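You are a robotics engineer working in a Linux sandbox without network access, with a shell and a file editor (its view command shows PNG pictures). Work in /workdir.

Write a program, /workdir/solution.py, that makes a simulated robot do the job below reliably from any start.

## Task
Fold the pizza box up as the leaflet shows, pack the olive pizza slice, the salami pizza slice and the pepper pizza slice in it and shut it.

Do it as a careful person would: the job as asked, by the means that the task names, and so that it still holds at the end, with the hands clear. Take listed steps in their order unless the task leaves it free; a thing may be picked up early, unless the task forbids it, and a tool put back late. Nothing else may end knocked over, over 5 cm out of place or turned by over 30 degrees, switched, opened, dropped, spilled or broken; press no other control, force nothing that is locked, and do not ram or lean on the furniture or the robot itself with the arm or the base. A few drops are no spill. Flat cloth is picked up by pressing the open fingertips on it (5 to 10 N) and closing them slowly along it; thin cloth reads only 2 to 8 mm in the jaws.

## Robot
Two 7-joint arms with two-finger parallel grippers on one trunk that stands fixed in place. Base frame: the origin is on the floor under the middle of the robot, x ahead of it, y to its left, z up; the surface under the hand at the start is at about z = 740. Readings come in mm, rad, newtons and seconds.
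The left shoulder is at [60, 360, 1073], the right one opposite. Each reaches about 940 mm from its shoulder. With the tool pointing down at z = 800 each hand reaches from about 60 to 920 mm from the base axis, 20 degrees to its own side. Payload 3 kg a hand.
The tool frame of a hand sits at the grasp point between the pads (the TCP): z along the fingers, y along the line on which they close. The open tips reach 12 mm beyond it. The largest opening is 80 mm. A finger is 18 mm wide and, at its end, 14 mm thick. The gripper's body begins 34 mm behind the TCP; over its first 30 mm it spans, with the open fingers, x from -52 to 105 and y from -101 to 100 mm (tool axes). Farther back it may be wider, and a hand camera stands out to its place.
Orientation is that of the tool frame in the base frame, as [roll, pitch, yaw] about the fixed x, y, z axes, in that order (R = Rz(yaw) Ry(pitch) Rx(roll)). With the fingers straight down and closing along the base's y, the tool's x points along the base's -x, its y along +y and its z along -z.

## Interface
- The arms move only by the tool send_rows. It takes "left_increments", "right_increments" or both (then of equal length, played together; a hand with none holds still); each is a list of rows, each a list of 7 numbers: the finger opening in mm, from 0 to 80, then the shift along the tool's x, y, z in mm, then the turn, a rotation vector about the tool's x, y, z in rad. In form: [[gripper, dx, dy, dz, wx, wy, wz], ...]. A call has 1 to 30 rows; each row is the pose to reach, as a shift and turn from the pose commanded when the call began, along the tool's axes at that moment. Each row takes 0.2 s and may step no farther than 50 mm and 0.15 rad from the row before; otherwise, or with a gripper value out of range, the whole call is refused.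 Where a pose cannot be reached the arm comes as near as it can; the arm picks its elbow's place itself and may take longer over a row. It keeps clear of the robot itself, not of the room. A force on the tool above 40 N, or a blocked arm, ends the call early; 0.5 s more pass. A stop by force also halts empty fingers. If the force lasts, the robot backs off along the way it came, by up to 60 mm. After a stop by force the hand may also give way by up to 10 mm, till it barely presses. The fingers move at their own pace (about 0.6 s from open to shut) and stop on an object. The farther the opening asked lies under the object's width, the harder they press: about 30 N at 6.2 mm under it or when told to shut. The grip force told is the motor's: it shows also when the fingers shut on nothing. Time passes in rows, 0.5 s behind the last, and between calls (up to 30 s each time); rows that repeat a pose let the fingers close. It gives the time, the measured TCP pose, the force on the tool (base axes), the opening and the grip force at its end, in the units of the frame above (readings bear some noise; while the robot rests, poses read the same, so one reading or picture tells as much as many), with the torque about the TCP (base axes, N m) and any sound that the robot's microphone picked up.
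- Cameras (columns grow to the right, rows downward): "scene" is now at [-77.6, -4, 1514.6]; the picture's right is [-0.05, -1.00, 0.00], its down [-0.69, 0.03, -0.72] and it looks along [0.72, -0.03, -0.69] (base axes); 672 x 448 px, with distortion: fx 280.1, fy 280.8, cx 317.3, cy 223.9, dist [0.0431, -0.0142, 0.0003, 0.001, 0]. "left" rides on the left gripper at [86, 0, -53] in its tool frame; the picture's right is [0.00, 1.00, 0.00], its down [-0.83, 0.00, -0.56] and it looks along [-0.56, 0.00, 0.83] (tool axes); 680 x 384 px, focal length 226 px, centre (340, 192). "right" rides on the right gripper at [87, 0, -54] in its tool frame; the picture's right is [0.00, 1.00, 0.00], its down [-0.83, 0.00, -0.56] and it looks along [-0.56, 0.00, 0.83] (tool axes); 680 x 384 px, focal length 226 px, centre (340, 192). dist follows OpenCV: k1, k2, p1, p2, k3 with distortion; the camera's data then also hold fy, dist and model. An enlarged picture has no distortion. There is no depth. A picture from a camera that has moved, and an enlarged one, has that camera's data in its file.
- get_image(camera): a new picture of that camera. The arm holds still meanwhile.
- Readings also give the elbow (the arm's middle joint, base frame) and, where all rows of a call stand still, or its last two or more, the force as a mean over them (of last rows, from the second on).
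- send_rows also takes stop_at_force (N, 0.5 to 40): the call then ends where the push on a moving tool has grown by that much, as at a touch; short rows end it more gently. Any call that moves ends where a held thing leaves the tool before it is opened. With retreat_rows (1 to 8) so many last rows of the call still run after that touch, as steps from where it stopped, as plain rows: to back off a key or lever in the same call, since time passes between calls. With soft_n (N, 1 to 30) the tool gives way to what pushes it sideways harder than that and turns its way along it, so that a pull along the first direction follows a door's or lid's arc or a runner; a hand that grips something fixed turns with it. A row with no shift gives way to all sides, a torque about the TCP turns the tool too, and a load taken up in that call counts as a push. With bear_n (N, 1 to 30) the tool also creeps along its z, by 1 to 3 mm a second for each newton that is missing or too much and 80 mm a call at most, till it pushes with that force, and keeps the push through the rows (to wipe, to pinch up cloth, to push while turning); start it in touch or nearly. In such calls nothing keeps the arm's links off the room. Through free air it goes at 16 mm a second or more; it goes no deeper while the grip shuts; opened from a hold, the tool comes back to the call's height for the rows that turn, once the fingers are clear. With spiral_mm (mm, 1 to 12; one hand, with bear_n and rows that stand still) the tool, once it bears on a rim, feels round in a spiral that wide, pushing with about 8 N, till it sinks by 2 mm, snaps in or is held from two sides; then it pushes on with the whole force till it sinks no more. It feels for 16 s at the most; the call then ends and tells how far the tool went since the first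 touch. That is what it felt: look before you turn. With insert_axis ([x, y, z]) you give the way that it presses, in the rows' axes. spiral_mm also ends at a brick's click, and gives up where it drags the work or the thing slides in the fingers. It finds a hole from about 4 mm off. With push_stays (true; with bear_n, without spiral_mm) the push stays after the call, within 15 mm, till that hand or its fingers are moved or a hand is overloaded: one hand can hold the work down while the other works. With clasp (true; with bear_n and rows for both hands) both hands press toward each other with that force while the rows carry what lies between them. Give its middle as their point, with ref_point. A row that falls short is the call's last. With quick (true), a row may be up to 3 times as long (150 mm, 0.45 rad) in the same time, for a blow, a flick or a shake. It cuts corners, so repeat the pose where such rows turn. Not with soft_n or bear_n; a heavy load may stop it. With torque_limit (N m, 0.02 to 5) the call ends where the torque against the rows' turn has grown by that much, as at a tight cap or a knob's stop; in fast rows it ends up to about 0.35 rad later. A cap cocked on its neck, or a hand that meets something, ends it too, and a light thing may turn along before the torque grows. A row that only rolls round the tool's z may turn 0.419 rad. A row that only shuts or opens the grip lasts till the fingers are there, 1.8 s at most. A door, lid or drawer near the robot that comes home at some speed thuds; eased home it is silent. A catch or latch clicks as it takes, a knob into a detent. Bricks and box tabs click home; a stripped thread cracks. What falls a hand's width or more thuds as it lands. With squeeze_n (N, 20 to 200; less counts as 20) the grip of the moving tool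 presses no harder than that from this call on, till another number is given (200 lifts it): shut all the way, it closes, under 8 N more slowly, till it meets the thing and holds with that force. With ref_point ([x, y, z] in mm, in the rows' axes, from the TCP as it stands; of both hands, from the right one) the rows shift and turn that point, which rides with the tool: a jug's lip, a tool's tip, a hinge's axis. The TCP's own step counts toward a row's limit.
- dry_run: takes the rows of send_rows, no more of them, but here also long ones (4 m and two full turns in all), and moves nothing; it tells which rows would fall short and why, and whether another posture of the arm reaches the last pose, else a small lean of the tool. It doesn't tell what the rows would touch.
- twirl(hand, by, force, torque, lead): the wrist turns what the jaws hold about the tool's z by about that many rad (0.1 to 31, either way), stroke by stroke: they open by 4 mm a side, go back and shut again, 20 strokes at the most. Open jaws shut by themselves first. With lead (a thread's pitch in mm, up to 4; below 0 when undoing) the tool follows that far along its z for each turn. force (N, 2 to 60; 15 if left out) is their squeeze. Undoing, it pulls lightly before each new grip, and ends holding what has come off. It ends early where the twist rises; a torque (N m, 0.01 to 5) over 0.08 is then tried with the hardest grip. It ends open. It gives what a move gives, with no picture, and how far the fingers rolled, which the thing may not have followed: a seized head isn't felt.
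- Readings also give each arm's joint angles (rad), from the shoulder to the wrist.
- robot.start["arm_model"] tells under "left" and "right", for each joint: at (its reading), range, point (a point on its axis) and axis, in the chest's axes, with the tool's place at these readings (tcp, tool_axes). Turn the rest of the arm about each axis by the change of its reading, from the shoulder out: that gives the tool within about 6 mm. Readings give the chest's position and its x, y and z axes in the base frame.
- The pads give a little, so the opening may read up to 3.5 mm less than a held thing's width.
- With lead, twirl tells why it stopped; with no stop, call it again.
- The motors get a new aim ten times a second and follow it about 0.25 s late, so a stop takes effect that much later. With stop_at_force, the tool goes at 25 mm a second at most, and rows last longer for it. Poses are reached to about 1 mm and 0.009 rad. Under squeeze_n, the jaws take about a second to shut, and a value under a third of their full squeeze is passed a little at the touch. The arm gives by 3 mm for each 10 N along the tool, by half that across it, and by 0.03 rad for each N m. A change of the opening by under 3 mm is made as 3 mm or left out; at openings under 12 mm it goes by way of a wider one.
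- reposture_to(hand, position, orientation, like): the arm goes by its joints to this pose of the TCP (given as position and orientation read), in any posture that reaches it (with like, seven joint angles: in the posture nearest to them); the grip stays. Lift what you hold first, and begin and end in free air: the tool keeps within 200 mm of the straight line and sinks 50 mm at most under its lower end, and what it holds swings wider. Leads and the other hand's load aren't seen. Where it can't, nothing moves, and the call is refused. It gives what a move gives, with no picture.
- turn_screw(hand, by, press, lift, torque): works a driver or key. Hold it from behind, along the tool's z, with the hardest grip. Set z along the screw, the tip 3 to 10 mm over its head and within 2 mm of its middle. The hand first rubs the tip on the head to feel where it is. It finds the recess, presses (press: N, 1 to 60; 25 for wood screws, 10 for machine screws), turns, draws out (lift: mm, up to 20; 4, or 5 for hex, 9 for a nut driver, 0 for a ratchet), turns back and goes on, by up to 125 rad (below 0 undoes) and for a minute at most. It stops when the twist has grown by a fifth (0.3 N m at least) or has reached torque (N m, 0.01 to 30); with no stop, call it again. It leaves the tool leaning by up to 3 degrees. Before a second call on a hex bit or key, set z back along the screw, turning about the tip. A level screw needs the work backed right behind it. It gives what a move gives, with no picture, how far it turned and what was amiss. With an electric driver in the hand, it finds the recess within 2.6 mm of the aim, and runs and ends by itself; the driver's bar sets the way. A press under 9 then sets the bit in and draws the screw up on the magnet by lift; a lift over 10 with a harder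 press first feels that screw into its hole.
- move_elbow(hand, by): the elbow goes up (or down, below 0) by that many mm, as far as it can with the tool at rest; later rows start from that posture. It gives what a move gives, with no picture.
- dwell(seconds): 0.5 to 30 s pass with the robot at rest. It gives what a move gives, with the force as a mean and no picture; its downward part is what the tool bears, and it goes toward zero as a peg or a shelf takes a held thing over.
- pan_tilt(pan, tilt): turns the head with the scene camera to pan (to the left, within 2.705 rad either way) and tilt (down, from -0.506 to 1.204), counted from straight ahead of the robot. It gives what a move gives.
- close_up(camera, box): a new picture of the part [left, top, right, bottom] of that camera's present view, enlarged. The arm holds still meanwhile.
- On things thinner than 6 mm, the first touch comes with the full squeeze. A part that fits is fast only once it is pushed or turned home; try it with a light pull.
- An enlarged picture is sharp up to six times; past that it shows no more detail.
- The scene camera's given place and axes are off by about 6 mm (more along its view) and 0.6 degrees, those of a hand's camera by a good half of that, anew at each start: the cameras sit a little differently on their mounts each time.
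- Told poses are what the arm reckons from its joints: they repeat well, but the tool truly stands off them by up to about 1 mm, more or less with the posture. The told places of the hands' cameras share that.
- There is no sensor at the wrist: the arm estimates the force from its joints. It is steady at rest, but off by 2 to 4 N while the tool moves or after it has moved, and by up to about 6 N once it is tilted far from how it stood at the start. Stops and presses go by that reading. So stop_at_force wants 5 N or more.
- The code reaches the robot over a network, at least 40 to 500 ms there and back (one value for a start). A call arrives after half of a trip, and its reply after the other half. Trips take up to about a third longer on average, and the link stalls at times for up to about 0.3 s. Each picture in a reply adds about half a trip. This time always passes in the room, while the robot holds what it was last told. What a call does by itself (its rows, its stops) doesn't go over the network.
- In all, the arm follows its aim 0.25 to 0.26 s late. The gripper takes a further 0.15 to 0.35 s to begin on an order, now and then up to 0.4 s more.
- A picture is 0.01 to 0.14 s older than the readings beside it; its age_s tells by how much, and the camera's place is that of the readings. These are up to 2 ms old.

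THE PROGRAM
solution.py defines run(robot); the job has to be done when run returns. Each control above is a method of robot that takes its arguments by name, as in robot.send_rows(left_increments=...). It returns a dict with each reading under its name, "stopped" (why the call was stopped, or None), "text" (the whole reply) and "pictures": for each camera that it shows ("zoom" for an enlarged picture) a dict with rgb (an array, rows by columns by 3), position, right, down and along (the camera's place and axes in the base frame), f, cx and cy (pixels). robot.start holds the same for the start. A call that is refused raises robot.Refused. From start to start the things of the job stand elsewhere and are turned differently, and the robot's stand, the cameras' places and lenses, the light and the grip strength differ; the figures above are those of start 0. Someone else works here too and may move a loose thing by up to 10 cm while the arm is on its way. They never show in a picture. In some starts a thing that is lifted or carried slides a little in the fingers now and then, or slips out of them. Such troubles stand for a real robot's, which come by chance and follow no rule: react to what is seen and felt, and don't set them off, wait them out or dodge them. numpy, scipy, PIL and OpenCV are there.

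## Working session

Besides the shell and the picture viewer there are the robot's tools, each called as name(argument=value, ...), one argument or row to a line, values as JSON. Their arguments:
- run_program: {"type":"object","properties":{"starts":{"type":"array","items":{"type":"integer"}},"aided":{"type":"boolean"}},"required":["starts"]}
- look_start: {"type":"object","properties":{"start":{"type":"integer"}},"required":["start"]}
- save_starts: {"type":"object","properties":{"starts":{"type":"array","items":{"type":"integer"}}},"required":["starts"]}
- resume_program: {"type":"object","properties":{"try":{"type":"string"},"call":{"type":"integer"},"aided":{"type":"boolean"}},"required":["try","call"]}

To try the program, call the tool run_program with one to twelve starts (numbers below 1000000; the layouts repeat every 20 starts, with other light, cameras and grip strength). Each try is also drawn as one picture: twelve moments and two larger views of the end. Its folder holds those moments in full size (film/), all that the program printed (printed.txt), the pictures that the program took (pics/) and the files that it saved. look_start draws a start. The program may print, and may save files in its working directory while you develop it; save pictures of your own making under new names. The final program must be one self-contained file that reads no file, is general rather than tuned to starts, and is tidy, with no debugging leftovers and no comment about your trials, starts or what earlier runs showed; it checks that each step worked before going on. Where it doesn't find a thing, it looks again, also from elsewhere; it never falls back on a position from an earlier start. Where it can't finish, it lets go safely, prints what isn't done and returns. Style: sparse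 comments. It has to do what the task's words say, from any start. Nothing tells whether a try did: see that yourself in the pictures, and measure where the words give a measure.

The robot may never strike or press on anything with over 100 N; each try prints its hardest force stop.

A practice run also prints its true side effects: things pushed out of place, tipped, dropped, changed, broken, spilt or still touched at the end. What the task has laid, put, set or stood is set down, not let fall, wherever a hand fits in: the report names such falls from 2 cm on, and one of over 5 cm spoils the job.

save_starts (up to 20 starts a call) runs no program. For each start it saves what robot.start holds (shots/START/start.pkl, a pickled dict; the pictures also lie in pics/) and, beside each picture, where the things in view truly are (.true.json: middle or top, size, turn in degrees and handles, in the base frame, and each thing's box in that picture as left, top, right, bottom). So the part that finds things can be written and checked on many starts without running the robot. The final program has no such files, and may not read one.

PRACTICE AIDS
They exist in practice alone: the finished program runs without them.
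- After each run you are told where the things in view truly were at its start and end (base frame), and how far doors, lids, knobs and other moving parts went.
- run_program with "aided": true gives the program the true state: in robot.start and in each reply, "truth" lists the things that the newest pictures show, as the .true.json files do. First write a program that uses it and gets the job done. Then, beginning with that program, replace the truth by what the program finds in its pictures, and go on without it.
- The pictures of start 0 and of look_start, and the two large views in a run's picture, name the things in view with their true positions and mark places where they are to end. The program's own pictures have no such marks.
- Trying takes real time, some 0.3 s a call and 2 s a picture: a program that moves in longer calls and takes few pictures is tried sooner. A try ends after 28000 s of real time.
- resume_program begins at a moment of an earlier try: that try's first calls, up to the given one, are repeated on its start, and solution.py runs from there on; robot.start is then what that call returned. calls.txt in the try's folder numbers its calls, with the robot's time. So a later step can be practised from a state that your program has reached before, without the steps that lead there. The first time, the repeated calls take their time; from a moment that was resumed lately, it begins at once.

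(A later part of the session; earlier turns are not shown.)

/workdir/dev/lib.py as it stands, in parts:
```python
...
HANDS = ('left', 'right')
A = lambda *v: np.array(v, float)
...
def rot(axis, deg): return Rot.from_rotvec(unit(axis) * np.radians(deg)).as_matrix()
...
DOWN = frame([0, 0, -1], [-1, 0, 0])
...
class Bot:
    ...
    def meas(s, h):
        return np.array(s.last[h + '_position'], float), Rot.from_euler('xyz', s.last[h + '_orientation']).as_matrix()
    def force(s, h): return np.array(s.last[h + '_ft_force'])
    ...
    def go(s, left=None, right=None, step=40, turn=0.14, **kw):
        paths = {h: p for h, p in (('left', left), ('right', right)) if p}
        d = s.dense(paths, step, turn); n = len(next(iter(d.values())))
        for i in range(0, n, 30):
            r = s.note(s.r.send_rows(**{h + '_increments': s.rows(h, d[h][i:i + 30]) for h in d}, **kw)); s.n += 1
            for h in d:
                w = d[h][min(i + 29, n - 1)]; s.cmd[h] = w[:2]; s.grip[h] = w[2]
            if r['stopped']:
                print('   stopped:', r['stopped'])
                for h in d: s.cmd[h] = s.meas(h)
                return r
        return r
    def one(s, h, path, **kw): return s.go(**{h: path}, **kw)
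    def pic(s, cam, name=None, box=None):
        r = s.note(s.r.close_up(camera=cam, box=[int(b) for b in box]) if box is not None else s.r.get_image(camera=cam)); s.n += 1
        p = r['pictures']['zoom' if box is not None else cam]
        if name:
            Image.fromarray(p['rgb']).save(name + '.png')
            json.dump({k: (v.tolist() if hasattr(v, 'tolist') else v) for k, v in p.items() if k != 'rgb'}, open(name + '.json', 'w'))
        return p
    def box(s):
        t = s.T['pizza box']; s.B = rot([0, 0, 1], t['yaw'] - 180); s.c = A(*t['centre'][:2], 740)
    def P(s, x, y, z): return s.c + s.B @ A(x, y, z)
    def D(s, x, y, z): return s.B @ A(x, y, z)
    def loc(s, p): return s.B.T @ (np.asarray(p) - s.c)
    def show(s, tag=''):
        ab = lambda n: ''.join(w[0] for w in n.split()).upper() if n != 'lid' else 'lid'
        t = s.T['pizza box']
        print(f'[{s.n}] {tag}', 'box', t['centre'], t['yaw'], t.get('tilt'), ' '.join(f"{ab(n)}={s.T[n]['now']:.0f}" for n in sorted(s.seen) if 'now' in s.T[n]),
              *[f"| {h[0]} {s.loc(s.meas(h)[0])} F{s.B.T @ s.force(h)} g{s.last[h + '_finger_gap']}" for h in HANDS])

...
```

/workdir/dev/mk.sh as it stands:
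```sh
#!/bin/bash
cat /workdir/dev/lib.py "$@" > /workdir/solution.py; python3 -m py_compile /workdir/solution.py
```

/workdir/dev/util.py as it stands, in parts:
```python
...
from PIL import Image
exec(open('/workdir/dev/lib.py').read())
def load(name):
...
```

View /workdir/m.png

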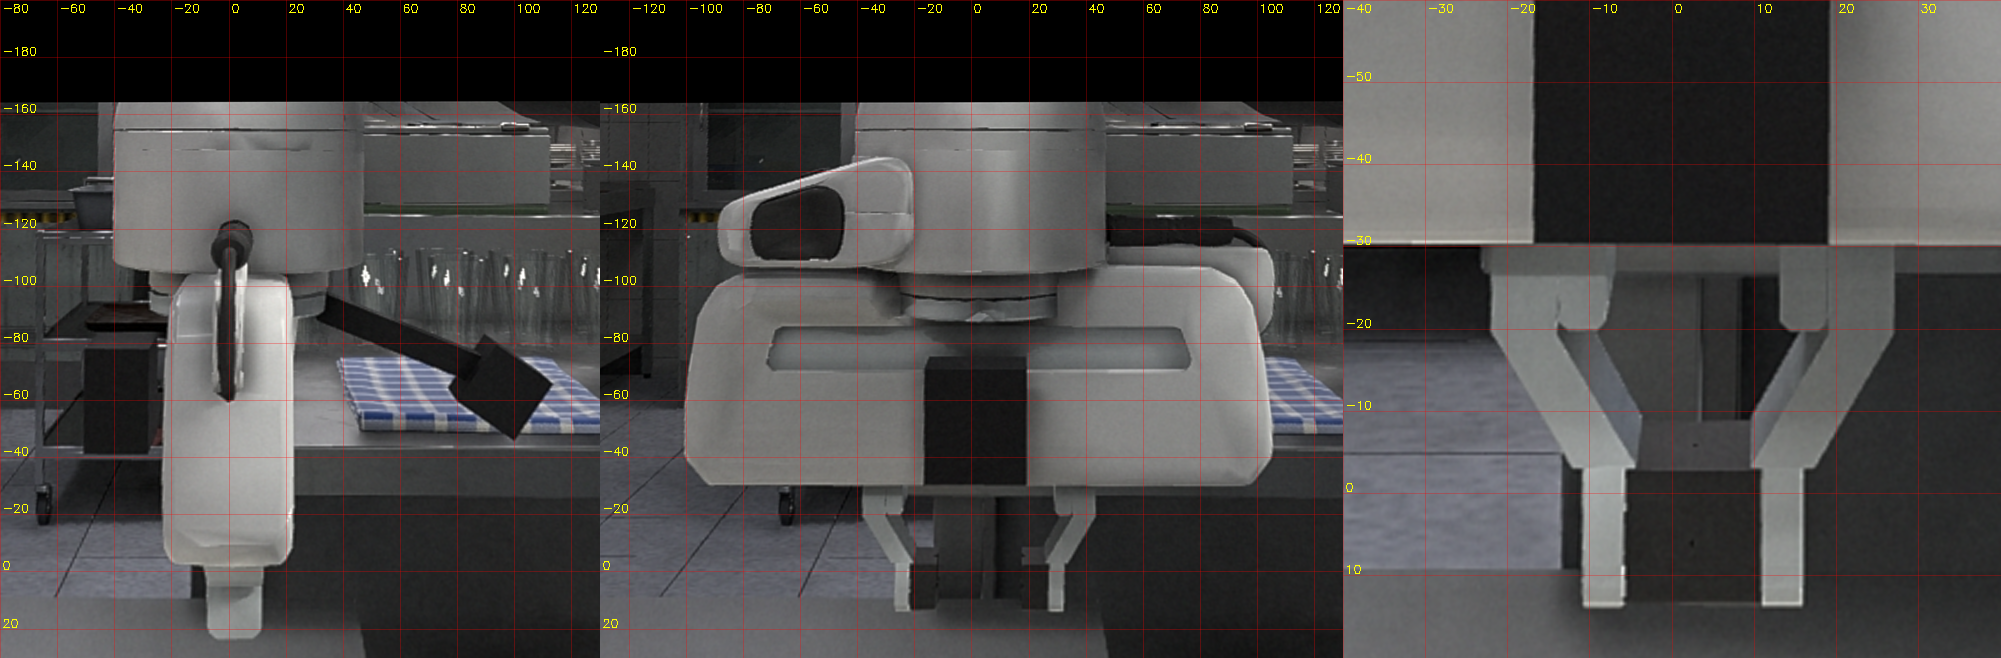

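View /workdir/m2.png

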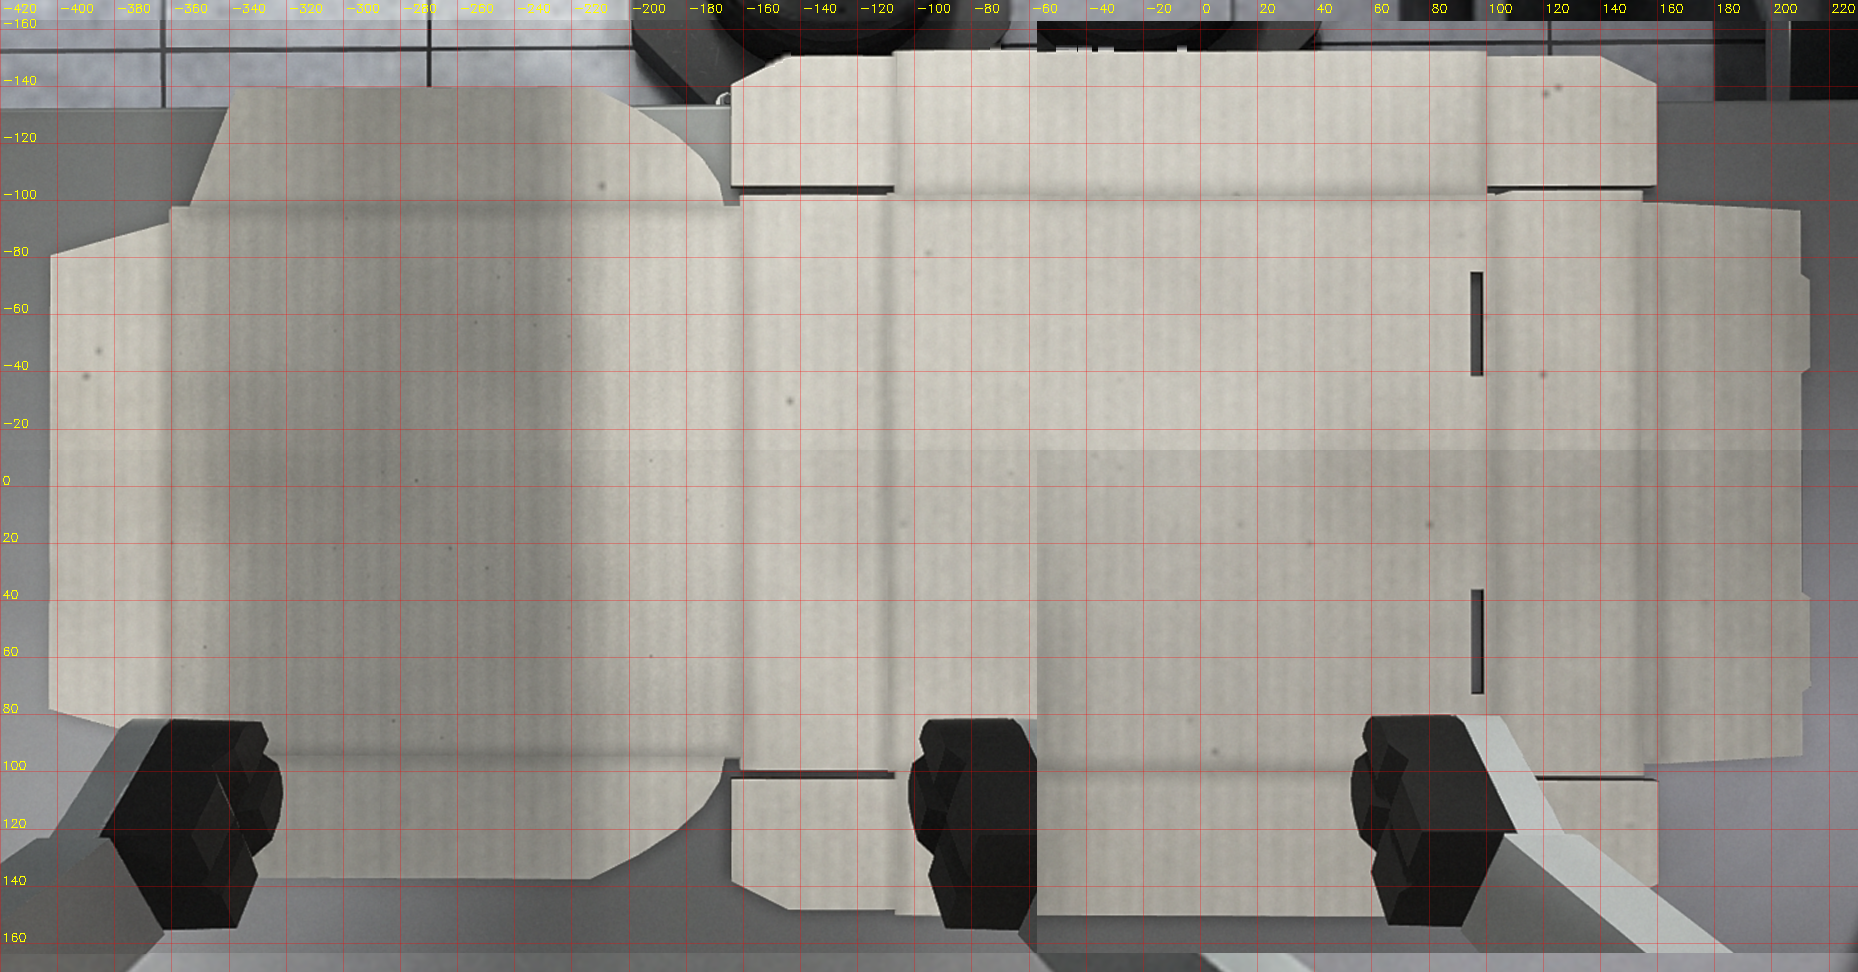

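```bash
cd /workdir
python3 - <<'E'
import re
s=open('/workdir/dev/lib.py').read()
s=s.replace("""            if r['stopped']:
                print('   stopped:', r['stopped'])
                for h in d: s.cmd[h] = s.meas(h)
                return r
""","""            if r['stopped']:
                print('   stopped:', r['stopped'])
                for h in d: s.cmd[h] = s.meas(h)
                return r
            for h in d:
                if h + ' hand out of reach' in r['text'] and np.linalg.norm(s.meas(h)[0] - s.cmd[h][0]) > 3: s.cmd[h] = s.meas(h)
""")
s=s.replace("""    def loc(s, p)""","""    def W(s, p, R, g=None, at=(0, 0, 12)): return (s.P(*p) - s.B @ R @ A(*at), s.B @ R, g)
    def loc(s, p)""")
s=s.replace("""*[f"| {h[0]} {s.loc(s.meas(h)[0])} F{s.B.T @ s.force(h)} g{s.last[h + '_finger_gap']}" for h in HANDS])""","""*[f"| {h[0]} {s.loc(s.meas(h)[0] + 12 * s.meas(h)[1][:, 2])} F{s.B.T @ s.force(h)}" for h in hands])""").replace("def show(s, tag=''):","def show(s, tag='', hands=HANDS, only=None):").replace("if 'now' in s.T[n])","if 'now' in s.T[n] and (ab(n) in only.split() if only else abs(s.T[n]['now']) >= 1))").replace("'box', t['centre'], t['yaw'], t.get('tilt'),","'box', s.loc(t['centre']).round(), t['yaw'], t.get('tilt'),")
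open('/workdir/dev/lib.py','w').write(s)
E
cat > dev/e2.py <<'E'

def run(robot):
    b = Bot(robot); b.box()
    RL = rot([0, 1, 0], -20) @ DOWN
    RR = DOWN
    b.go(left=[b.W((-30, 70, 120), RL, 0)], right=[b.W((170, -70, 120), RR, 0)])
    b.go(left=[b.W((-30, 70, 12), RL, 0, (9, 0, 12))], right=[b.W((170, -70, 12), RR, 0)]); b.show('above')
    b.go(right=[b.W((170, -70, -5), RR, 0)], step=2, stop_at_force=5); b.show('touch')
    z0 = b.loc(b.meas('right')[0])[2] - 12
    b.go(right=[b.W((170, -70, z0 + 1.5), RR, 0)] * 2); b.show('off')
    b.go(left=[b.W((-30, 70, -1), RL, 0, (9, 0, 12))] * 3, step=3); b.show('hold')
    b.pic('scene', 's0', [250, 130, 480, 290])
    at = (9, 0, 12)
    for x in [153, 152, 151, 150]:
        b.go(right=[b.W((x, -70, z0 + 1.5), RR, 0, at)] * 2, step=3); b.show(f'x{x}')
    for x, z in [(149.5, 5), (148.5, 10), (146, 17), (140, 25), (130, 30)]:
        b.go(right=[b.W((x, -70, z), RR, 0, at)] * 2, step=3); b.show(f'x{x}')
    b.pic('scene', 's1', [250, 130, 480, 290])
    b.go(right=[b.W((165, -70, 30), RR, 0, at)] * 2, step=5); b.show('release')
    b.pic('scene', 's2', [250, 130, 480, 290])
E
dev/mk.sh dev/e2.py
```

```text
(no output)
```

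run_program(
  starts=[15],
  aided=true,
)

```text
start 15: the program ran to its end; ended at 28 s after 18 calls; force stops 0; side effects: pizza box is still touched; picture: runs/004_start15/film.png
truly, at the start (base frame, mm): pizza box middle [637.0, -25.0, 741.0], turned 180.0 degrees; olive pizza slice middle [870.0, 259.0, 753.0], turned 64.0 degrees; pizza box inside top [637.0, -26.0, 743.0], turned 180.0 degrees; salami pizza slice middle [792.0, 292.0, 753.0], turned 67.0 degrees; pepper pizza slice middle [715.0, 324.0, 753.0], turned 70.0 degrees; pizza box right back ear middle [509.0, -156.0, 741.0], turned to 0.0 degrees (shut 90.0, open 0.0); pizza box back wall middle [636.0, -157.0, 741.0], turned to -0.0 degrees (shut 90.0, open 0.0); pizza box right lid wing middle [519.0, -287.0, 741.0], turned to 0.0 degrees (shut 90.0, open 0.0); pizza box right side middle [509.0, -24.0, 741.0], turned to -0.0 degrees (shut 90.0, open 0.0); pizza box lid middle [636.0, -284.0, 741.0], turned to 0.0 degrees (shut 90.0, open 0.0); pizza box left back ear middle [763.0, -157.0, 741.0], turned to 0.0 degrees (shut 90.0, open 0.0); pizza box left lid wing middle [753.0, -288.0, 741.0], turned to 0.0 degrees (shut 90.0, open 0.0); pizza box inner wall middle [637.0, 165.0, 741.0], turned to 0.0 degrees (shut 90.0, open 0.0); pizza box lid flap middle [636.0, -406.0, 741.0], turned to 0.0 degrees (shut 90.0, open 0.0); pizza box left side middle [764.0, -25.0, 741.0], turned to 0.0 degrees (shut 90.0, open 0.0); pizza box right front ear middle [510.0, 108.0, 741.0], turned to -0.0 degrees (shut 90.0, open 0.0)
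truly, at the end (base frame, mm): pizza box middle [636.0, -25.0, 741.0], turned 179.0 degrees; olive pizza slice middle [870.0, 259.0, 753.0], turned 64.0 degrees; pizza box inside top [636.0, -27.0, 743.0], turned 179.0 degrees; salami pizza slice middle [792.0, 292.0, 753.0], turned 67.0 degrees; pepper pizza slice middle [715.0, 324.0, 753.0], turned 70.0 degrees; pizza box front wall middle [637.0, 107.0, 742.0], turned to 0.0 degrees (shut 90.0, open 0.0); pizza box left back ear middle [761.0, -159.0, 742.0], turned to 0.0 degrees (shut 90.0, open 0.0); pizza box left side middle [763.0, -27.0, 742.0], turned to 0.1 degrees (shut 90.0, open 0.0); pizza box wall top middle [638.0, 136.0, 742.0], turned to -0.0 degrees (shut 90.0, open 0.0); pizza box right front ear middle [510.0, 109.0, 742.0], turned to 0.0 degrees (shut 90.0, open 0.0); pizza box inner wall middle [638.0, 164.0, 742.0], turned to -0.0 degrees (shut 90.0, open 0.0); pizza box right side middle [508.0, -23.0, 742.0], turned to 0.0 degrees (shut 90.0, open 0.0); pizza box left front ear middle [764.0, 106.0, 742.0], turned to 0.0 degrees (shut 90.0, open 0.0); pizza box back wall middle [634.0, -157.0, 741.0], turned to -0.0 degrees (shut 90.0, open 0.0); pizza box leaflet middle [1018.0, -107.0, 873.0], turned -85.0 degrees; pizza box left lid wing middle [749.0, -290.0, 742.0], turned to 0.0 degrees (shut 90.0, open 0.0)
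truly, parts that move: pizza box right back ear turns from 90 (shut) to 0 (open) degrees: 0 at the start, 0 to 0 on the way, 0 at the end; pizza box back wall turns from 90 (shut) to 0 (open) degrees: -0 at the start, -0 to -0 on the way, -0 at the end; pizza box right lid wing turns from 90 (shut) to 0 (open) degrees: 0 at the start, 0 to 0 on the way, 0 at the end; pizza box right side turns from 90 (shut) to 0 (open) degrees: -0 at the start, -0 to -0 on the way, 0 at the end; pizza box lid turns from 90 (shut) to 0 (open) degrees: 0 at the start, 0 to 0 on the way, 0 at the end; pizza box left back ear turns from 90 (shut) to 0 (open) degrees: 0 at the start, 0 to 0 on the way, 0 at the end; pizza box left lid wing turns from 90 (shut) to 0 (open) degrees: 0 at the start, 0 to 0 on the way, 0 at the end; pizza box inner wall turns from 90 (shut) to 0 (open) degrees: 0 at the start, 0 to 0 on the way, -0 at the end
[2] above box [0. 0. 1.] 180.0 0  | l [-21.2  70.6  15.3] F[-3.2 -1.7  1. ] | r [169.5 -70.2  11.9] F[ 0.2 -0.3 -0.7]
   stopped: stopped in row 8 (right hand): the force on the tool changed by as much as was asked; the commanded pose now lies on the row's line, as far along as the tool got
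[3] touch box [0. 0. 1.] 180.0 0  | l [-21.5  71.   15.6] F[-3.6 -2.2  1. ] | r [170.3 -69.9   0.4] F[-0.9 -0.3  0.2]
[4] off box [0. 0. 1.] 180.0 0  | l [-21.5  71.   15.6] F[-3.6 -2.5  1.1] | r [170.4 -69.8   2. ] F[-0.5 -0.3 -0.4]
[5] hold box [0. 0. 1.] 180.0 0  | l [-21.3  70.3   6.2] F[-4.8 -1.6 11.1] | r [170.2 -69.9   1.9] F[-0.6 -0.3 -0.4]
[7] x153 box [0. 0. 1.] 180.0 0  | l [-21.2  70.3   6.2] F[-4.7 -1.8 11.1] | r [161.9 -69.7   2. ] F[-0.3  0.1 -0.7]
[8] x152 box [0. 0. 1.] 180.0 0  | l [-21.3  70.3   6.2] F[-5.  -1.7 11.2] | r [160.6 -70.    1.8] F[ 0.1 -0.2 -1. ]
[9] x151 box [-1.  0.  1.] 180.0 0  | l [-21.3  70.3   6.2] F[-5.3 -1.3 11.6] | r [160.2 -70.1   2.8] F[ 2.2  0.  -1.2]
[10] x150 box [-1.  0.  1.] 180.0 0  | l [-21.4  70.3   6.2] F[-5.6 -1.3 11.4] | r [159.7 -70.3   2.2] F[ 2.3  0.  -0.9]
[11] x149.5 box [-2.  0.  1.] 179.0 0  | l [-21.6  70.2   6.2] F[-5.7 -1.4 11.3] | r [158.  -70.1   5.3] F[-0.3 -0.6 -1.1]
[12] x148.5 box [-2.  0.  1.] 179.0 0  | l [-21.6  70.2   6.2] F[-5.7 -1.7 11.3] | r [157.6 -70.5   9.9] F[ 0.   0.2 -0.7]
[13] x146 box [-2.  0.  1.] 179.0 0  | l [-21.6  70.2   6.2] F[-5.6 -1.7 11.5] | r [154.3 -70.6  17.2] F[ 0.2 -0.3 -0.1]
[14] x140 box [-1.  0.  1.] 179.0 0  | l [-21.6  70.2   6.2] F[-5.5 -1.7 11.5] | r [148.7 -70.3  25.1] F[ 0.4 -0.1 -0.3]
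[15] x130 box [-1.  0.  1.] 179.0 0  | l [-21.6  70.2   6.2] F[-5.7 -1.8 11.4] | r [138.8 -70.2  30.2] F[-0.2 -0.1 -0.2]
[17] release box [-1.  0.  1.] 179.0 0  | l [-21.5  70.2   6.2] F[-5.5 -1.6 11.2] | r [173.3 -69.7  30. ] F[-0.2 -0.7  0.6]
```

```bash
cd /workdir; cat > dev/e2.py <<'E'

def run(robot):
    b = Bot(robot); b.box()
    RL = rot([0, 1, 0], -20) @ DOWN
    RR = DOWN
    at = (9, 0, 12); y = -40
    b.go(left=[b.W((-40, 0, 120), RL, 80)], right=[b.W((170, y, 120), RR, 0)])
    b.go(left=[b.W((-40, 0, 12), RL, 80, at)], right=[b.W((170, y, 12), RR, 0)])
    b.go(left=[b.W((-40, 0, -3), RL, 80, at)] * 3, right=[b.W((156, y, 0.7), RR, 0, at)], step=3)
    b.pic('scene', 's0', [250, 130, 480, 290]); b.show('hold')
    for x, z in [(151, .7), (150, .7), (149.5, 2), (149.5, 4), (149, 7), (148.5, 10), (146, 17), (140, 25), (130, 30)]:
        b.go(right=[b.W((x, y, z), RR, 0, at)] * 2, step=3); b.show(f'x{x}')
    b.pic('scene', 's1', [250, 130, 480, 290])
    b.go(right=[b.W((165, y, 30), RR, 0, at)] * 2, step=5); b.show('release')
E
dev/mk.sh dev/e2.py
```

```text
(no output)
```

run_program(
  starts=[15],
  aided=true,
)

```text
start 15: the program ran to its end; ended at 24 s after 15 calls; force stops 0; side effects: pizza box is still touched; picture: runs/005_start15/film.png
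truly, at the start (base frame, mm): pizza box middle [637.0, -25.0, 741.0], turned 180.0 degrees; olive pizza slice middle [870.0, 259.0, 753.0], turned 64.0 degrees; pizza box inside top [637.0, -26.0, 743.0], turned 180.0 degrees; salami pizza slice middle [792.0, 292.0, 753.0], turned 67.0 degrees; pepper pizza slice middle [715.0, 324.0, 753.0], turned 70.0 degrees; pizza box right back ear middle [509.0, -156.0, 741.0], turned to 0.0 degrees (shut 90.0, open 0.0); pizza box back wall middle [636.0, -157.0, 741.0], turned to -0.0 degrees (shut 90.0, open 0.0); pizza box right lid wing middle [519.0, -287.0, 741.0], turned to 0.0 degrees (shut 90.0, open 0.0); pizza box right side middle [509.0, -24.0, 741.0], turned to -0.0 degrees (shut 90.0, open 0.0); pizza box lid middle [636.0, -284.0, 741.0], turned to 0.0 degrees (shut 90.0, open 0.0); pizza box left back ear middle [763.0, -157.0, 741.0], turned to 0.0 degrees (shut 90.0, open 0.0); pizza box left lid wing middle [753.0, -288.0, 741.0], turned to 0.0 degrees (shut 90.0, open 0.0); pizza box inner wall middle [637.0, 165.0, 741.0], turned to 0.0 degrees (shut 90.0, open 0.0); pizza box lid flap middle [636.0, -406.0, 741.0], turned to 0.0 degrees (shut 90.0, open 0.0); pizza box left side middle [764.0, -25.0, 741.0], turned to 0.0 degrees (shut 90.0, open 0.0); pizza box right front ear middle [510.0, 108.0, 741.0], turned to -0.0 degrees (shut 90.0, open 0.0)
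truly, at the end (base frame, mm): pizza box middle [636.0, -25.0, 741.0], turned 180.0 degrees; olive pizza slice middle [870.0, 259.0, 753.0], turned 64.0 degrees; pizza box inside top [636.0, -27.0, 743.0], turned 180.0 degrees; salami pizza slice middle [792.0, 292.0, 753.0], turned 67.0 degrees; pepper pizza slice middle [715.0, 324.0, 753.0], turned 70.0 degrees; pizza box left side middle [763.0, -26.0, 742.0], turned to 0.7 degrees (shut 90.0, open 0.0); pizza box right side middle [509.0, -24.0, 742.0], turned to 0.0 degrees (shut 90.0, open 0.0); pizza box left back ear middle [762.0, -158.0, 742.0], turned to 0.0 degrees (shut 90.0, open 0.0); pizza box back wall middle [635.0, -158.0, 741.0], turned to 0.0 degrees (shut 90.0, open 0.0); pizza box front wall middle [637.0, 107.0, 742.0], turned to 0.0 degrees (shut 90.0, open 0.0); pizza box right back ear middle [508.0, -156.0, 742.0], turned to 0.0 degrees (shut 90.0, open 0.0); pizza box right front ear middle [510.0, 108.0, 742.0], turned to 0.0 degrees (shut 90.0, open 0.0); pizza box wall top middle [637.0, 136.0, 742.0], turned to -0.0 degrees (shut 90.0, open 0.0); pizza box left front ear middle [764.0, 106.0, 742.0], turned to 0.0 degrees (shut 90.0, open 0.0); pizza box inner wall middle [637.0, 164.0, 742.0], turned to -0.0 degrees (shut 90.0, open 0.0); pizza box leaflet middle [1018.0, -107.0, 873.0], turned -85.0 degrees
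truly, parts that move: pizza box right back ear turns from 90 (shut) to 0 (open) degrees: 0 at the start, 0 to 0 on the way, 0 at the end; pizza box back wall turns from 90 (shut) to 0 (open) degrees: -0 at the start, -0 to -0 on the way, 0 at the end; pizza box right lid wing turns from 90 (shut) to 0 (open) degrees: 0 at the start, 0 to 0 on the way, 0 at the end; pizza box right side turns from 90 (shut) to 0 (open) degrees: -0 at the start, -0 to -0 on the way, 0 at the end; pizza box lid turns from 90 (shut) to 0 (open) degrees: 0 at the start, 0 to 0 on the way, 0 at the end; pizza box left back ear turns from 90 (shut) to 0 (open) degrees: 0 at the start, 0 to 0 on the way, 0 at the end; pizza box left lid wing turns from 90 (shut) to 0 (open) degrees: 0 at the start, 0 to 0 on the way, 0 at the end; pizza box inner wall turns from 90 (shut) to 0 (open) degrees: 0 at the start, 0 to 0 on the way, -0 at the end
[4] hold box [0. 0. 1.] 180.0 0  | l [-31.3  -0.7   6.3] F[-5.  -0.1 12.6] | r [164.8 -40.    0.8] F[-0.7 -0.8  0.3]
[5] x151 box [0. 0. 1.] 180.0 0  | l [-31.3  -0.7   6.3] F[-5.2  0.  12.9] | r [160.8 -39.9   1.7] F[1.7 0.6 0.1]
[6] x150 box [0. 0. 1.] 180.0 0  | l [-31.4  -0.8   6.3] F[-5.1 -0.2 12.6] | r [160.7 -40.    1.6] F[2.9 0.8 0.2]
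[7] x149.5 box [-1.  0.  1.] 180.0 0 LS=2 | l [-31.8  -0.8   6.3] F[-5.5  0.1 12.3] | r [160.  -40.6   2.9] F[ 3.4 -0.6 -1.3]
[8] x149.5 box [-1.  0.  1.] 180.0 0 LS=3 | l [-31.8  -0.8   6.3] F[-5.6  0.2 12.4] | r [159.7 -40.7   4. ] F[ 3.6 -0.5 -1.7]
[9] x149 box [-1.  0.  1.] 180.0 0  | l [-31.9  -0.9   6.3] F[-5.7  0.  12.2] | r [158.4 -39.7   7.8] F[-1.  -0.1 -0.5]
[10] x148.5 box [-1.  0.  1.] 180.0 0  | l [-31.9  -0.9   6.3] F[-5.6  0.  12.6] | r [157.2 -39.9  10.6] F[-0.5 -0.1 -0.4]
[11] x146 box [-1.  0.  1.] 180.0 0  | l [-31.9  -0.9   6.3] F[-5.4  0.1 12. ] | r [154.4 -40.   17.5] F[-0.4  0.3 -0.3]
[12] x140 box [-1.  0.  1.] 180.0 0  | l [-31.9  -0.9   6.3] F[-5.6  0.2 12.6] | r [148.9 -39.8  25.2] F[0.1 1.  0.2]
[13] x130 box [-1.  0.  1.] 180.0 0  | l [-31.9  -0.9   6.3] F[-5.2 -0.1 12. ] | r [138.8 -39.9  30.4] F[ 0.2  0.3 -0.1]
   ! right hand out of reach, approached as far as the arm can: row 7 (row 7: the arm is stretched; short by 5.0 mm and 0.0 rad)
[15] release box [-1.  0.  1.] 180.0 0  | l [-31.8  -0.9   6.3] F[-4.9 -0.5 11.4] | r [169.8 -40.7  31. ] F[-0.3 -0.2 -0.4]
```

```bash
cd /workdir; cat > dev/e3.py <<'E'

def straddle(b, xi, zi, xo, zo, y):
    d = A(xo - xi, 0, zo - zi); g = np.linalg.norm(d); ey = d / g
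    R = np.column_stack([A(0, 1, 0), ey, np.cross(A(0, 1, 0), ey)])
    return b.W(((xi + xo) / 2, y, (zi + zo) / 2), R, min(80, g))

def run(robot):
    b = Bot(robot); b.box(); y = -30; H = ['right']
    b.go(right=[straddle(b, 75, 120, 155, 118.5, y)])
    b.go(right=[straddle(b, 75, 12, 155, 10.5, y)])
    b.pic('scene', 's0', [250, 130, 480, 290])
    b.go(right=[straddle(b, 75, -1.5, 155, -3, y)] * 2, step=3); b.show('hold', H)
    b.go(right=[straddle(b, 78, -1.5, 153.5, -3, y), straddle(b, 81, -1.5, 152, -3, y)] + [straddle(b, 83, -1.5, 151.5, -2.5, y)] * 2, step=3); b.show('close', H); print(b.last['right_finger_gap'], b.last['right_finger_force'])
    for xi, a in [(86, 2), (89, 8), (91, 16), (93, 26), (94, 36), (95, 45)]:
        t = np.radians(a)
        b.go(right=[straddle(b, xi, -1, 101.5 + 50 * np.cos(t), 50 * np.sin(t) * .6 - 2, y)] * 2, step=3); b.show(f'a{a}', H); print(b.last['right_finger_gap'], b.last['right_finger_force'], b.last['right_wrist_torque'])
    b.pic('scene', 's1', [250, 130, 480, 290])
    b.go(right=[straddle(b, 80, 60, 160, 60, y)] * 2, step=5); b.show('release', H)
E
dev/mk.sh dev/e3.py
```

```text
(no output)
```

run_program(
  starts=[15],
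  aided=true,
)

```text
start 15: the program ran to its end; ended at 21 s after 13 calls; force stops 0; side effects: none; picture: runs/006_start15/film.png
truly, at the start (base frame, mm): pizza box middle [637.0, -25.0, 741.0], turned 180.0 degrees; olive pizza slice middle [870.0, 259.0, 753.0], turned 64.0 degrees; pizza box inside top [637.0, -26.0, 743.0], turned 180.0 degrees; salami pizza slice middle [792.0, 292.0, 753.0], turned 67.0 degrees; pepper pizza slice middle [715.0, 324.0, 753.0], turned 70.0 degrees; pizza box right back ear middle [509.0, -156.0, 741.0], turned to 0.0 degrees (shut 90.0, open 0.0); pizza box back wall middle [636.0, -157.0, 741.0], turned to -0.0 degrees (shut 90.0, open 0.0); pizza box right lid wing middle [519.0, -287.0, 741.0], turned to 0.0 degrees (shut 90.0, open 0.0); pizza box right side middle [509.0, -24.0, 741.0], turned to -0.0 degrees (shut 90.0, open 0.0); pizza box lid middle [636.0, -284.0, 741.0], turned to 0.0 degrees (shut 90.0, open 0.0); pizza box left back ear middle [763.0, -157.0, 741.0], turned to 0.0 degrees (shut 90.0, open 0.0); pizza box left lid wing middle [753.0, -288.0, 741.0], turned to 0.0 degrees (shut 90.0, open 0.0); pizza box inner wall middle [637.0, 165.0, 741.0], turned to 0.0 degrees (shut 90.0, open 0.0); pizza box lid flap middle [636.0, -406.0, 741.0], turned to 0.0 degrees (shut 90.0, open 0.0); pizza box left side middle [764.0, -25.0, 741.0], turned to 0.0 degrees (shut 90.0, open 0.0); pizza box right front ear middle [510.0, 108.0, 741.0], turned to -0.0 degrees (shut 90.0, open 0.0)
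truly, at the end (base frame, mm): pizza box middle [630.0, -26.0, 742.0], turned -180.0 degrees; olive pizza slice middle [870.0, 259.0, 753.0], turned 64.0 degrees; pizza box inside top [630.0, -28.0, 743.0], turned -180.0 degrees; salami pizza slice middle [792.0, 292.0, 753.0], turned 67.0 degrees; pepper pizza slice middle [715.0, 324.0, 753.0], turned 70.0 degrees; pizza box left side middle [757.0, -25.0, 742.0], turned to 0.5 degrees (shut 90.0, open 0.0); pizza box left back ear middle [758.0, -157.0, 742.0], turned to 0.1 degrees (shut 90.0, open 0.0); pizza box back wall middle [631.0, -158.0, 742.0], turned to -0.0 degrees (shut 90.0, open 0.0); pizza box left front ear middle [756.0, 107.0, 742.0], turned to 0.0 degrees (shut 90.0, open 0.0); pizza box front wall middle [629.0, 106.0, 742.0], turned to 0.0 degrees (shut 90.0, open 0.0); pizza box wall top middle [629.0, 135.0, 742.0], turned to -0.0 degrees (shut 90.0, open 0.0); pizza box left lid wing middle [749.0, -288.0, 742.0], turned to 0.0 degrees (shut 90.0, open 0.0); pizza box leaflet middle [1018.0, -107.0, 873.0], turned -85.0 degrees; pizza box inner wall middle [629.0, 163.0, 742.0], turned to 0.0 degrees (shut 90.0, open 0.0); pizza box right side middle [503.0, -27.0, 742.0], turned to 0.0 degrees (shut 90.0, open 0.0); pizza box lid middle [632.0, -285.0, 741.0], turned to 0.0 degrees (shut 90.0, open 0.0)
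truly, parts that move: pizza box right back ear turns from 90 (shut) to 0 (open) degrees: 0 at the start, 0 to 0 on the way, 0 at the end; pizza box back wall turns from 90 (shut) to 0 (open) degrees: -0 at the start, -0 to -0 on the way, -0 at the end; pizza box right lid wing turns from 90 (shut) to 0 (open) degrees: 0 at the start, 0 to 0 on the way, 0 at the end; pizza box right side turns from 90 (shut) to 0 (open) degrees: -0 at the start, -0 to -0 on the way, 0 at the end; pizza box lid turns from 90 (shut) to 0 (open) degrees: 0 at the start, 0 to 0 on the way, 0 at the end; pizza box left back ear turns from 90 (shut) to 0 (open) degrees: 0 at the start, 0 to 0.1 on the way, 0.1 at the end; pizza box left lid wing turns from 90 (shut) to 0 (open) degrees: 0 at the start, 0 to 0 on the way, 0 at the end; pizza box inner wall turns from 90 (shut) to 0 (open) degrees: 0 at the start, 0 to 0 on the way, 0 at the end
[4] hold box [0. 0. 1.] 180.0 0  | r [114.8 -30.    2.1] F[-3.3 -2.2  7.6]
[5] close box [-2.  0.  1.] -180.0 0  | r [117.2 -29.6   2.5] F[-4.1 -1.9  9. ]
68.6 1.2
[6] a2 box [-2.  0.  1.] -180.0 0  | r [118.3 -29.6   2.8] F[-3.2 -1.1  6.4]
65.9 1.5 [-0.05, 0.25, 0.08]
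[7] a8 box [2. 0. 1.] -180.0 0  | r [120.6 -29.7   4.5] F[-3.4 -0.1  7.2]
62.1 0.6 [-0.05, 0.29, -0.06]
[8] a16 box [4. 0. 1.] -179.0 0  | r [120.6 -29.3   7.5] F[-3.1 -0.3  8.8]
59.3 0.8 [-0.03, 0.32, -0.03]
[9] a26 box [5. 0. 1.] -179.0 0  | r [120.  -29.   11.2] F[-4.1  0.6 10.7]
55.5 0.7 [-0.02, 0.43, -0.07]
[10] a36 box [8. 0. 1.] -179.0 0  | r [119.1 -28.9  14.6] F[-1.9 -0.2 14.6]
50.2 0.1 [0.03, 0.47, -0.02]
[11] a45 box [ 9. -1.  1.] -179.0 0  | r [117.  -28.9  17.7] F[-1.7 -0.4 16.8]
45.4 0.0 [-0.03, 0.56, -0.1]
[13] release box [-7. -1.  2.] -180.0 0  | r [120.  -30.4  60.1] F[-0.4 -0.6  0.2]
```

```bash
cd /workdir; cat > dev/e4.py <<'E'

def run(robot):
    b = Bot(robot); b.box()
    RL = rot([0, 1, 0], -20) @ DOWN
    at = (9, 0, 12); y = -30; H = ['right']
    b.go(left=[b.W((-10, 0, 120), RL, 80)], right=[b.W((150, y, 120), DOWN, 0)])
    b.go(left=[b.W((-10, 0, 12), RL, 80, at)])
    b.go(left=[b.W((-10, 0, -1), RL, 80, at)] * 2 + [b.W((-45, 0, -1), RL, 80, at)], step=5)
    b.pic('scene', 's0', [250, 130, 480, 290]); b.show('drag')
    b.box()
    b.go(left=[(b.cmd['left'][0] - A(0, 0, 4), None)] * 2); b.show('hold')
    for name, R, g, at, pre, st in [('x', DOWN, 0, (9, 0, 12), 2.5, 5), ('x', DOWN, 0, (9, 0, 12), 4, 5),
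                                 ('xopen', DOWN, 60, (9, 0, 12), 4, 5)]:
        b.box()
        b.go(right=[b.W((165, y, 40), R, g, at), b.W((158, y, 8), R, g, at)])
        b.go(right=[b.W((156, y, -.5), R, g, at)] * 2, step=3)
        b.go(right=[b.W((151.5 - pre, y, -.5), R, g, at)] * 2, step=2); b.show(f'{name} {pre} loaded', H)
        r = 50 - pre
        b.go(right=[b.W((101.5 + r * np.cos(t), y, r * np.sin(t) - .5), R, g, at) for t in np.radians([5, 10, 16, 22, 28])], step=st + 1); b.show('lifted', H)
        b.pic('right', f'r{name}{pre}', [240, 200, 440, 313])
        b.go(right=[b.W((160, y, 22), R, g, at)] * 2, step=5); b.pic('scene', 's0', [250, 130, 480, 290]); b.show('release', H)
        if b.T['left side']['now'] > 3: break
E
dev/mk.sh dev/e4.py
```

```text
(no output)
```

run_program(
  starts=[15],
  aided=true,
)

```text
start 15: the program ran to its end; ended at 39 s after 26 calls; force stops 0; side effects: pizza box is still touched; picture: runs/007_start15/film.png
truly, at the start (base frame, mm): pizza box middle [637.0, -25.0, 741.0], turned 180.0 degrees; olive pizza slice middle [870.0, 259.0, 753.0], turned 64.0 degrees; pizza box inside top [637.0, -26.0, 743.0], turned 180.0 degrees; salami pizza slice middle [792.0, 292.0, 753.0], turned 67.0 degrees; pepper pizza slice middle [715.0, 324.0, 753.0], turned 70.0 degrees; pizza box right back ear middle [509.0, -156.0, 741.0], turned to 0.0 degrees (shut 90.0, open 0.0); pizza box back wall middle [636.0, -157.0, 741.0], turned to -0.0 degrees (shut 90.0, open 0.0); pizza box right lid wing middle [519.0, -287.0, 741.0], turned to 0.0 degrees (shut 90.0, open 0.0); pizza box right side middle [509.0, -24.0, 741.0], turned to -0.0 degrees (shut 90.0, open 0.0); pizza box lid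 middle [636.0, -284.0, 741.0], turned to 0.0 degrees (shut 90.0, open 0.0); pizza box left back ear middle [763.0, -157.0, 741.0], turned to 0.0 degrees (shut 90.0, open 0.0); pizza box left lid wing middle [753.0, -288.0, 741.0], turned to 0.0 degrees (shut 90.0, open 0.0); pizza box inner wall middle [637.0, 165.0, 741.0], turned to 0.0 degrees (shut 90.0, open 0.0); pizza box lid flap middle [636.0, -406.0, 741.0], turned to 0.0 degrees (shut 90.0, open 0.0); pizza box left side middle [764.0, -25.0, 741.0], turned to 0.0 degrees (shut 90.0, open 0.0); pizza box right front ear middle [510.0, 108.0, 741.0], turned to -0.0 degrees (shut 90.0, open 0.0)
truly, at the end (base frame, mm): pizza box middle [608.0, -28.0, 741.0], turned 180.0 degrees; olive pizza slice middle [870.0, 259.0, 753.0], turned 64.0 degrees; pizza box inside top [608.0, -29.0, 743.0], turned 180.0 degrees; salami pizza slice middle [792.0, 292.0, 753.0], turned 67.0 degrees; pepper pizza slice middle [715.0, 324.0, 753.0], turned 70.0 degrees; pizza box left side middle [736.0, -28.0, 742.0], turned to 0.6 degrees (shut 90.0, open 0.0); pizza box left back ear middle [735.0, -160.0, 742.0], turned to 0.0 degrees (shut 90.0, open 0.0); pizza box right side middle [481.0, -27.0, 742.0], turned to 0.0 degrees (shut 90.0, open 0.0); pizza box front wall middle [609.0, 105.0, 742.0], turned to 0.0 degrees (shut 90.0, open 0.0); pizza box back wall middle [608.0, -160.0, 741.0], turned to 0.0 degrees (shut 90.0, open 0.0); pizza box wall top middle [609.0, 134.0, 742.0], turned to 0.0 degrees (shut 90.0, open 0.0); pizza box left front ear middle [736.0, 104.0, 742.0], turned to 0.0 degrees (shut 90.0, open 0.0); pizza box right front ear middle [482.0, 106.0, 742.0], turned to 0.0 degrees (shut 90.0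, open 0.0); pizza box right back ear middle [481.0, -159.0, 742.0], turned to 0.0 degrees (shut 90.0, open 0.0); pizza box inner wall middle [610.0, 162.0, 742.0], turned to 0.0 degrees (shut 90.0, open 0.0); pizza box leaflet middle [1018.0, -107.0, 873.0], turned -85.0 degrees
truly, parts that move: pizza box right back ear turns from 90 (shut) to 0 (open) degrees: 0 at the start, 0 to 0 on the way, 0 at the end; pizza box back wall turns from 90 (shut) to 0 (open) degrees: -0 at the start, -0 to -0 on the way, 0 at the end; pizza box right lid wing turns from 90 (shut) to 0 (open) degrees: 0 at the start, 0 to 0 on the way, 0 at the end; pizza box right side turns from 90 (shut) to 0 (open) degrees: -0 at the start, -0 to -0 on the way, 0 at the end; pizza box lid turns from 90 (shut) to 0 (open) degrees: 0 at the start, 0 to 0 on the way, 0 at the end; pizza box left back ear turns from 90 (shut) to 0 (open) degrees: 0 at the start, 0 to 0 on the way, 0 at the end; pizza box left lid wing turns from 90 (shut) to 0 (open) degrees: 0 at the start, 0 to 0 on the way, 0 at the end; pizza box inner wall turns from 90 (shut) to 0 (open) degrees: 0 at the start, 0 to 0 on the way, 0 at the end
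   ! left hand out of reach, approached as far as the arm can: row 11 (row 11: the arm would meet the other arm; short by 32.0 mm and 0.017 rad)
[4] drag box [-25.   0.   1.] -179.0 0  | l [-34.2  -0.1   6.6] F[-2.1  3.9 13.2] | r [149.8 -30.  120.1] F[ 0.8 -0.5 -0.2]
[5] hold box [0. 0. 1.] -179.0 0  | l [-9.5  0.   6.4] F[-1.6  3.2 14.1] | r [174.1 -33.1 120.4] F[ 0.8 -0.4 -0.1]
[8] x 2.5 loaded box [-0. -1.  1.] -180.0 0  | r [160.5 -31.    0.3] F[ 7.9 -0.  -0.8]
[9] lifted box [-1. -1.  1.] -180.0 0  | r [152.6 -29.9  21.9] F[-0.5  0.  -0.6]
[12] release box [-1. -1.  1.] -180.0 0  | r [168.5 -30.4  22.4] F[-0.3 -0.7  0.7]
[15] x 4 loaded box [-2. -1.  1.] 180.0 0 LS=1 | r [159.1 -31.1   0.8] F[10.6 -1.4 -0.7]
[16] lifted box [-2. -1.  1.] 180.0 0  | r [151.3 -29.9  21.4] F[-0.1 -1.  -0.2]
[19] release box [-2. -1.  1.] 180.0 0  | r [168.7 -30.4  22.6] F[-0.2 -0.5  0.6]
[22] xopen 4 loaded box [-1.  0.  1.] 180.0 0  | r [159.9 -31.8   0.5] F[10.5 -1.1  1.8]
[23] lifted box [-1. -1.  1.] 180.0 0  | r [150.6 -30.1  20.8] F[-0.1 -0.8 -0.2]
[26] release box [-1. -1.  1.] 180.0 0  | r [168.9 -30.6  21.9] F[-0.8 -0.3 -0.2]
```

```bash
cd /workdir; python3 -c "
from PIL import Image
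W=Image.new('RGB',(1800,700))
W.paste(Image.open('runs/003_start15/h4.png').crop((240,280,500,370)).resize((1040,360),Image.LANCZOS),(0,0))
W.paste(Image.open('runs/003_start15/h2.png').crop((340,290,440,384)).resize((400,376),Image.LANCZOS),(1040,0))
W.paste(Image.open('runs/007_start15/rxopen4.png').resize((600,338)),(0,362))
W.paste(Image.open('runs/007_start15/rx4.png').resize((600,338)),(600,362))
W.paste(Image.open('runs/007_start15/s0.png').resize((507,338)),(1200,362))
W.save('m.png')"
```

```text
(no output)
```

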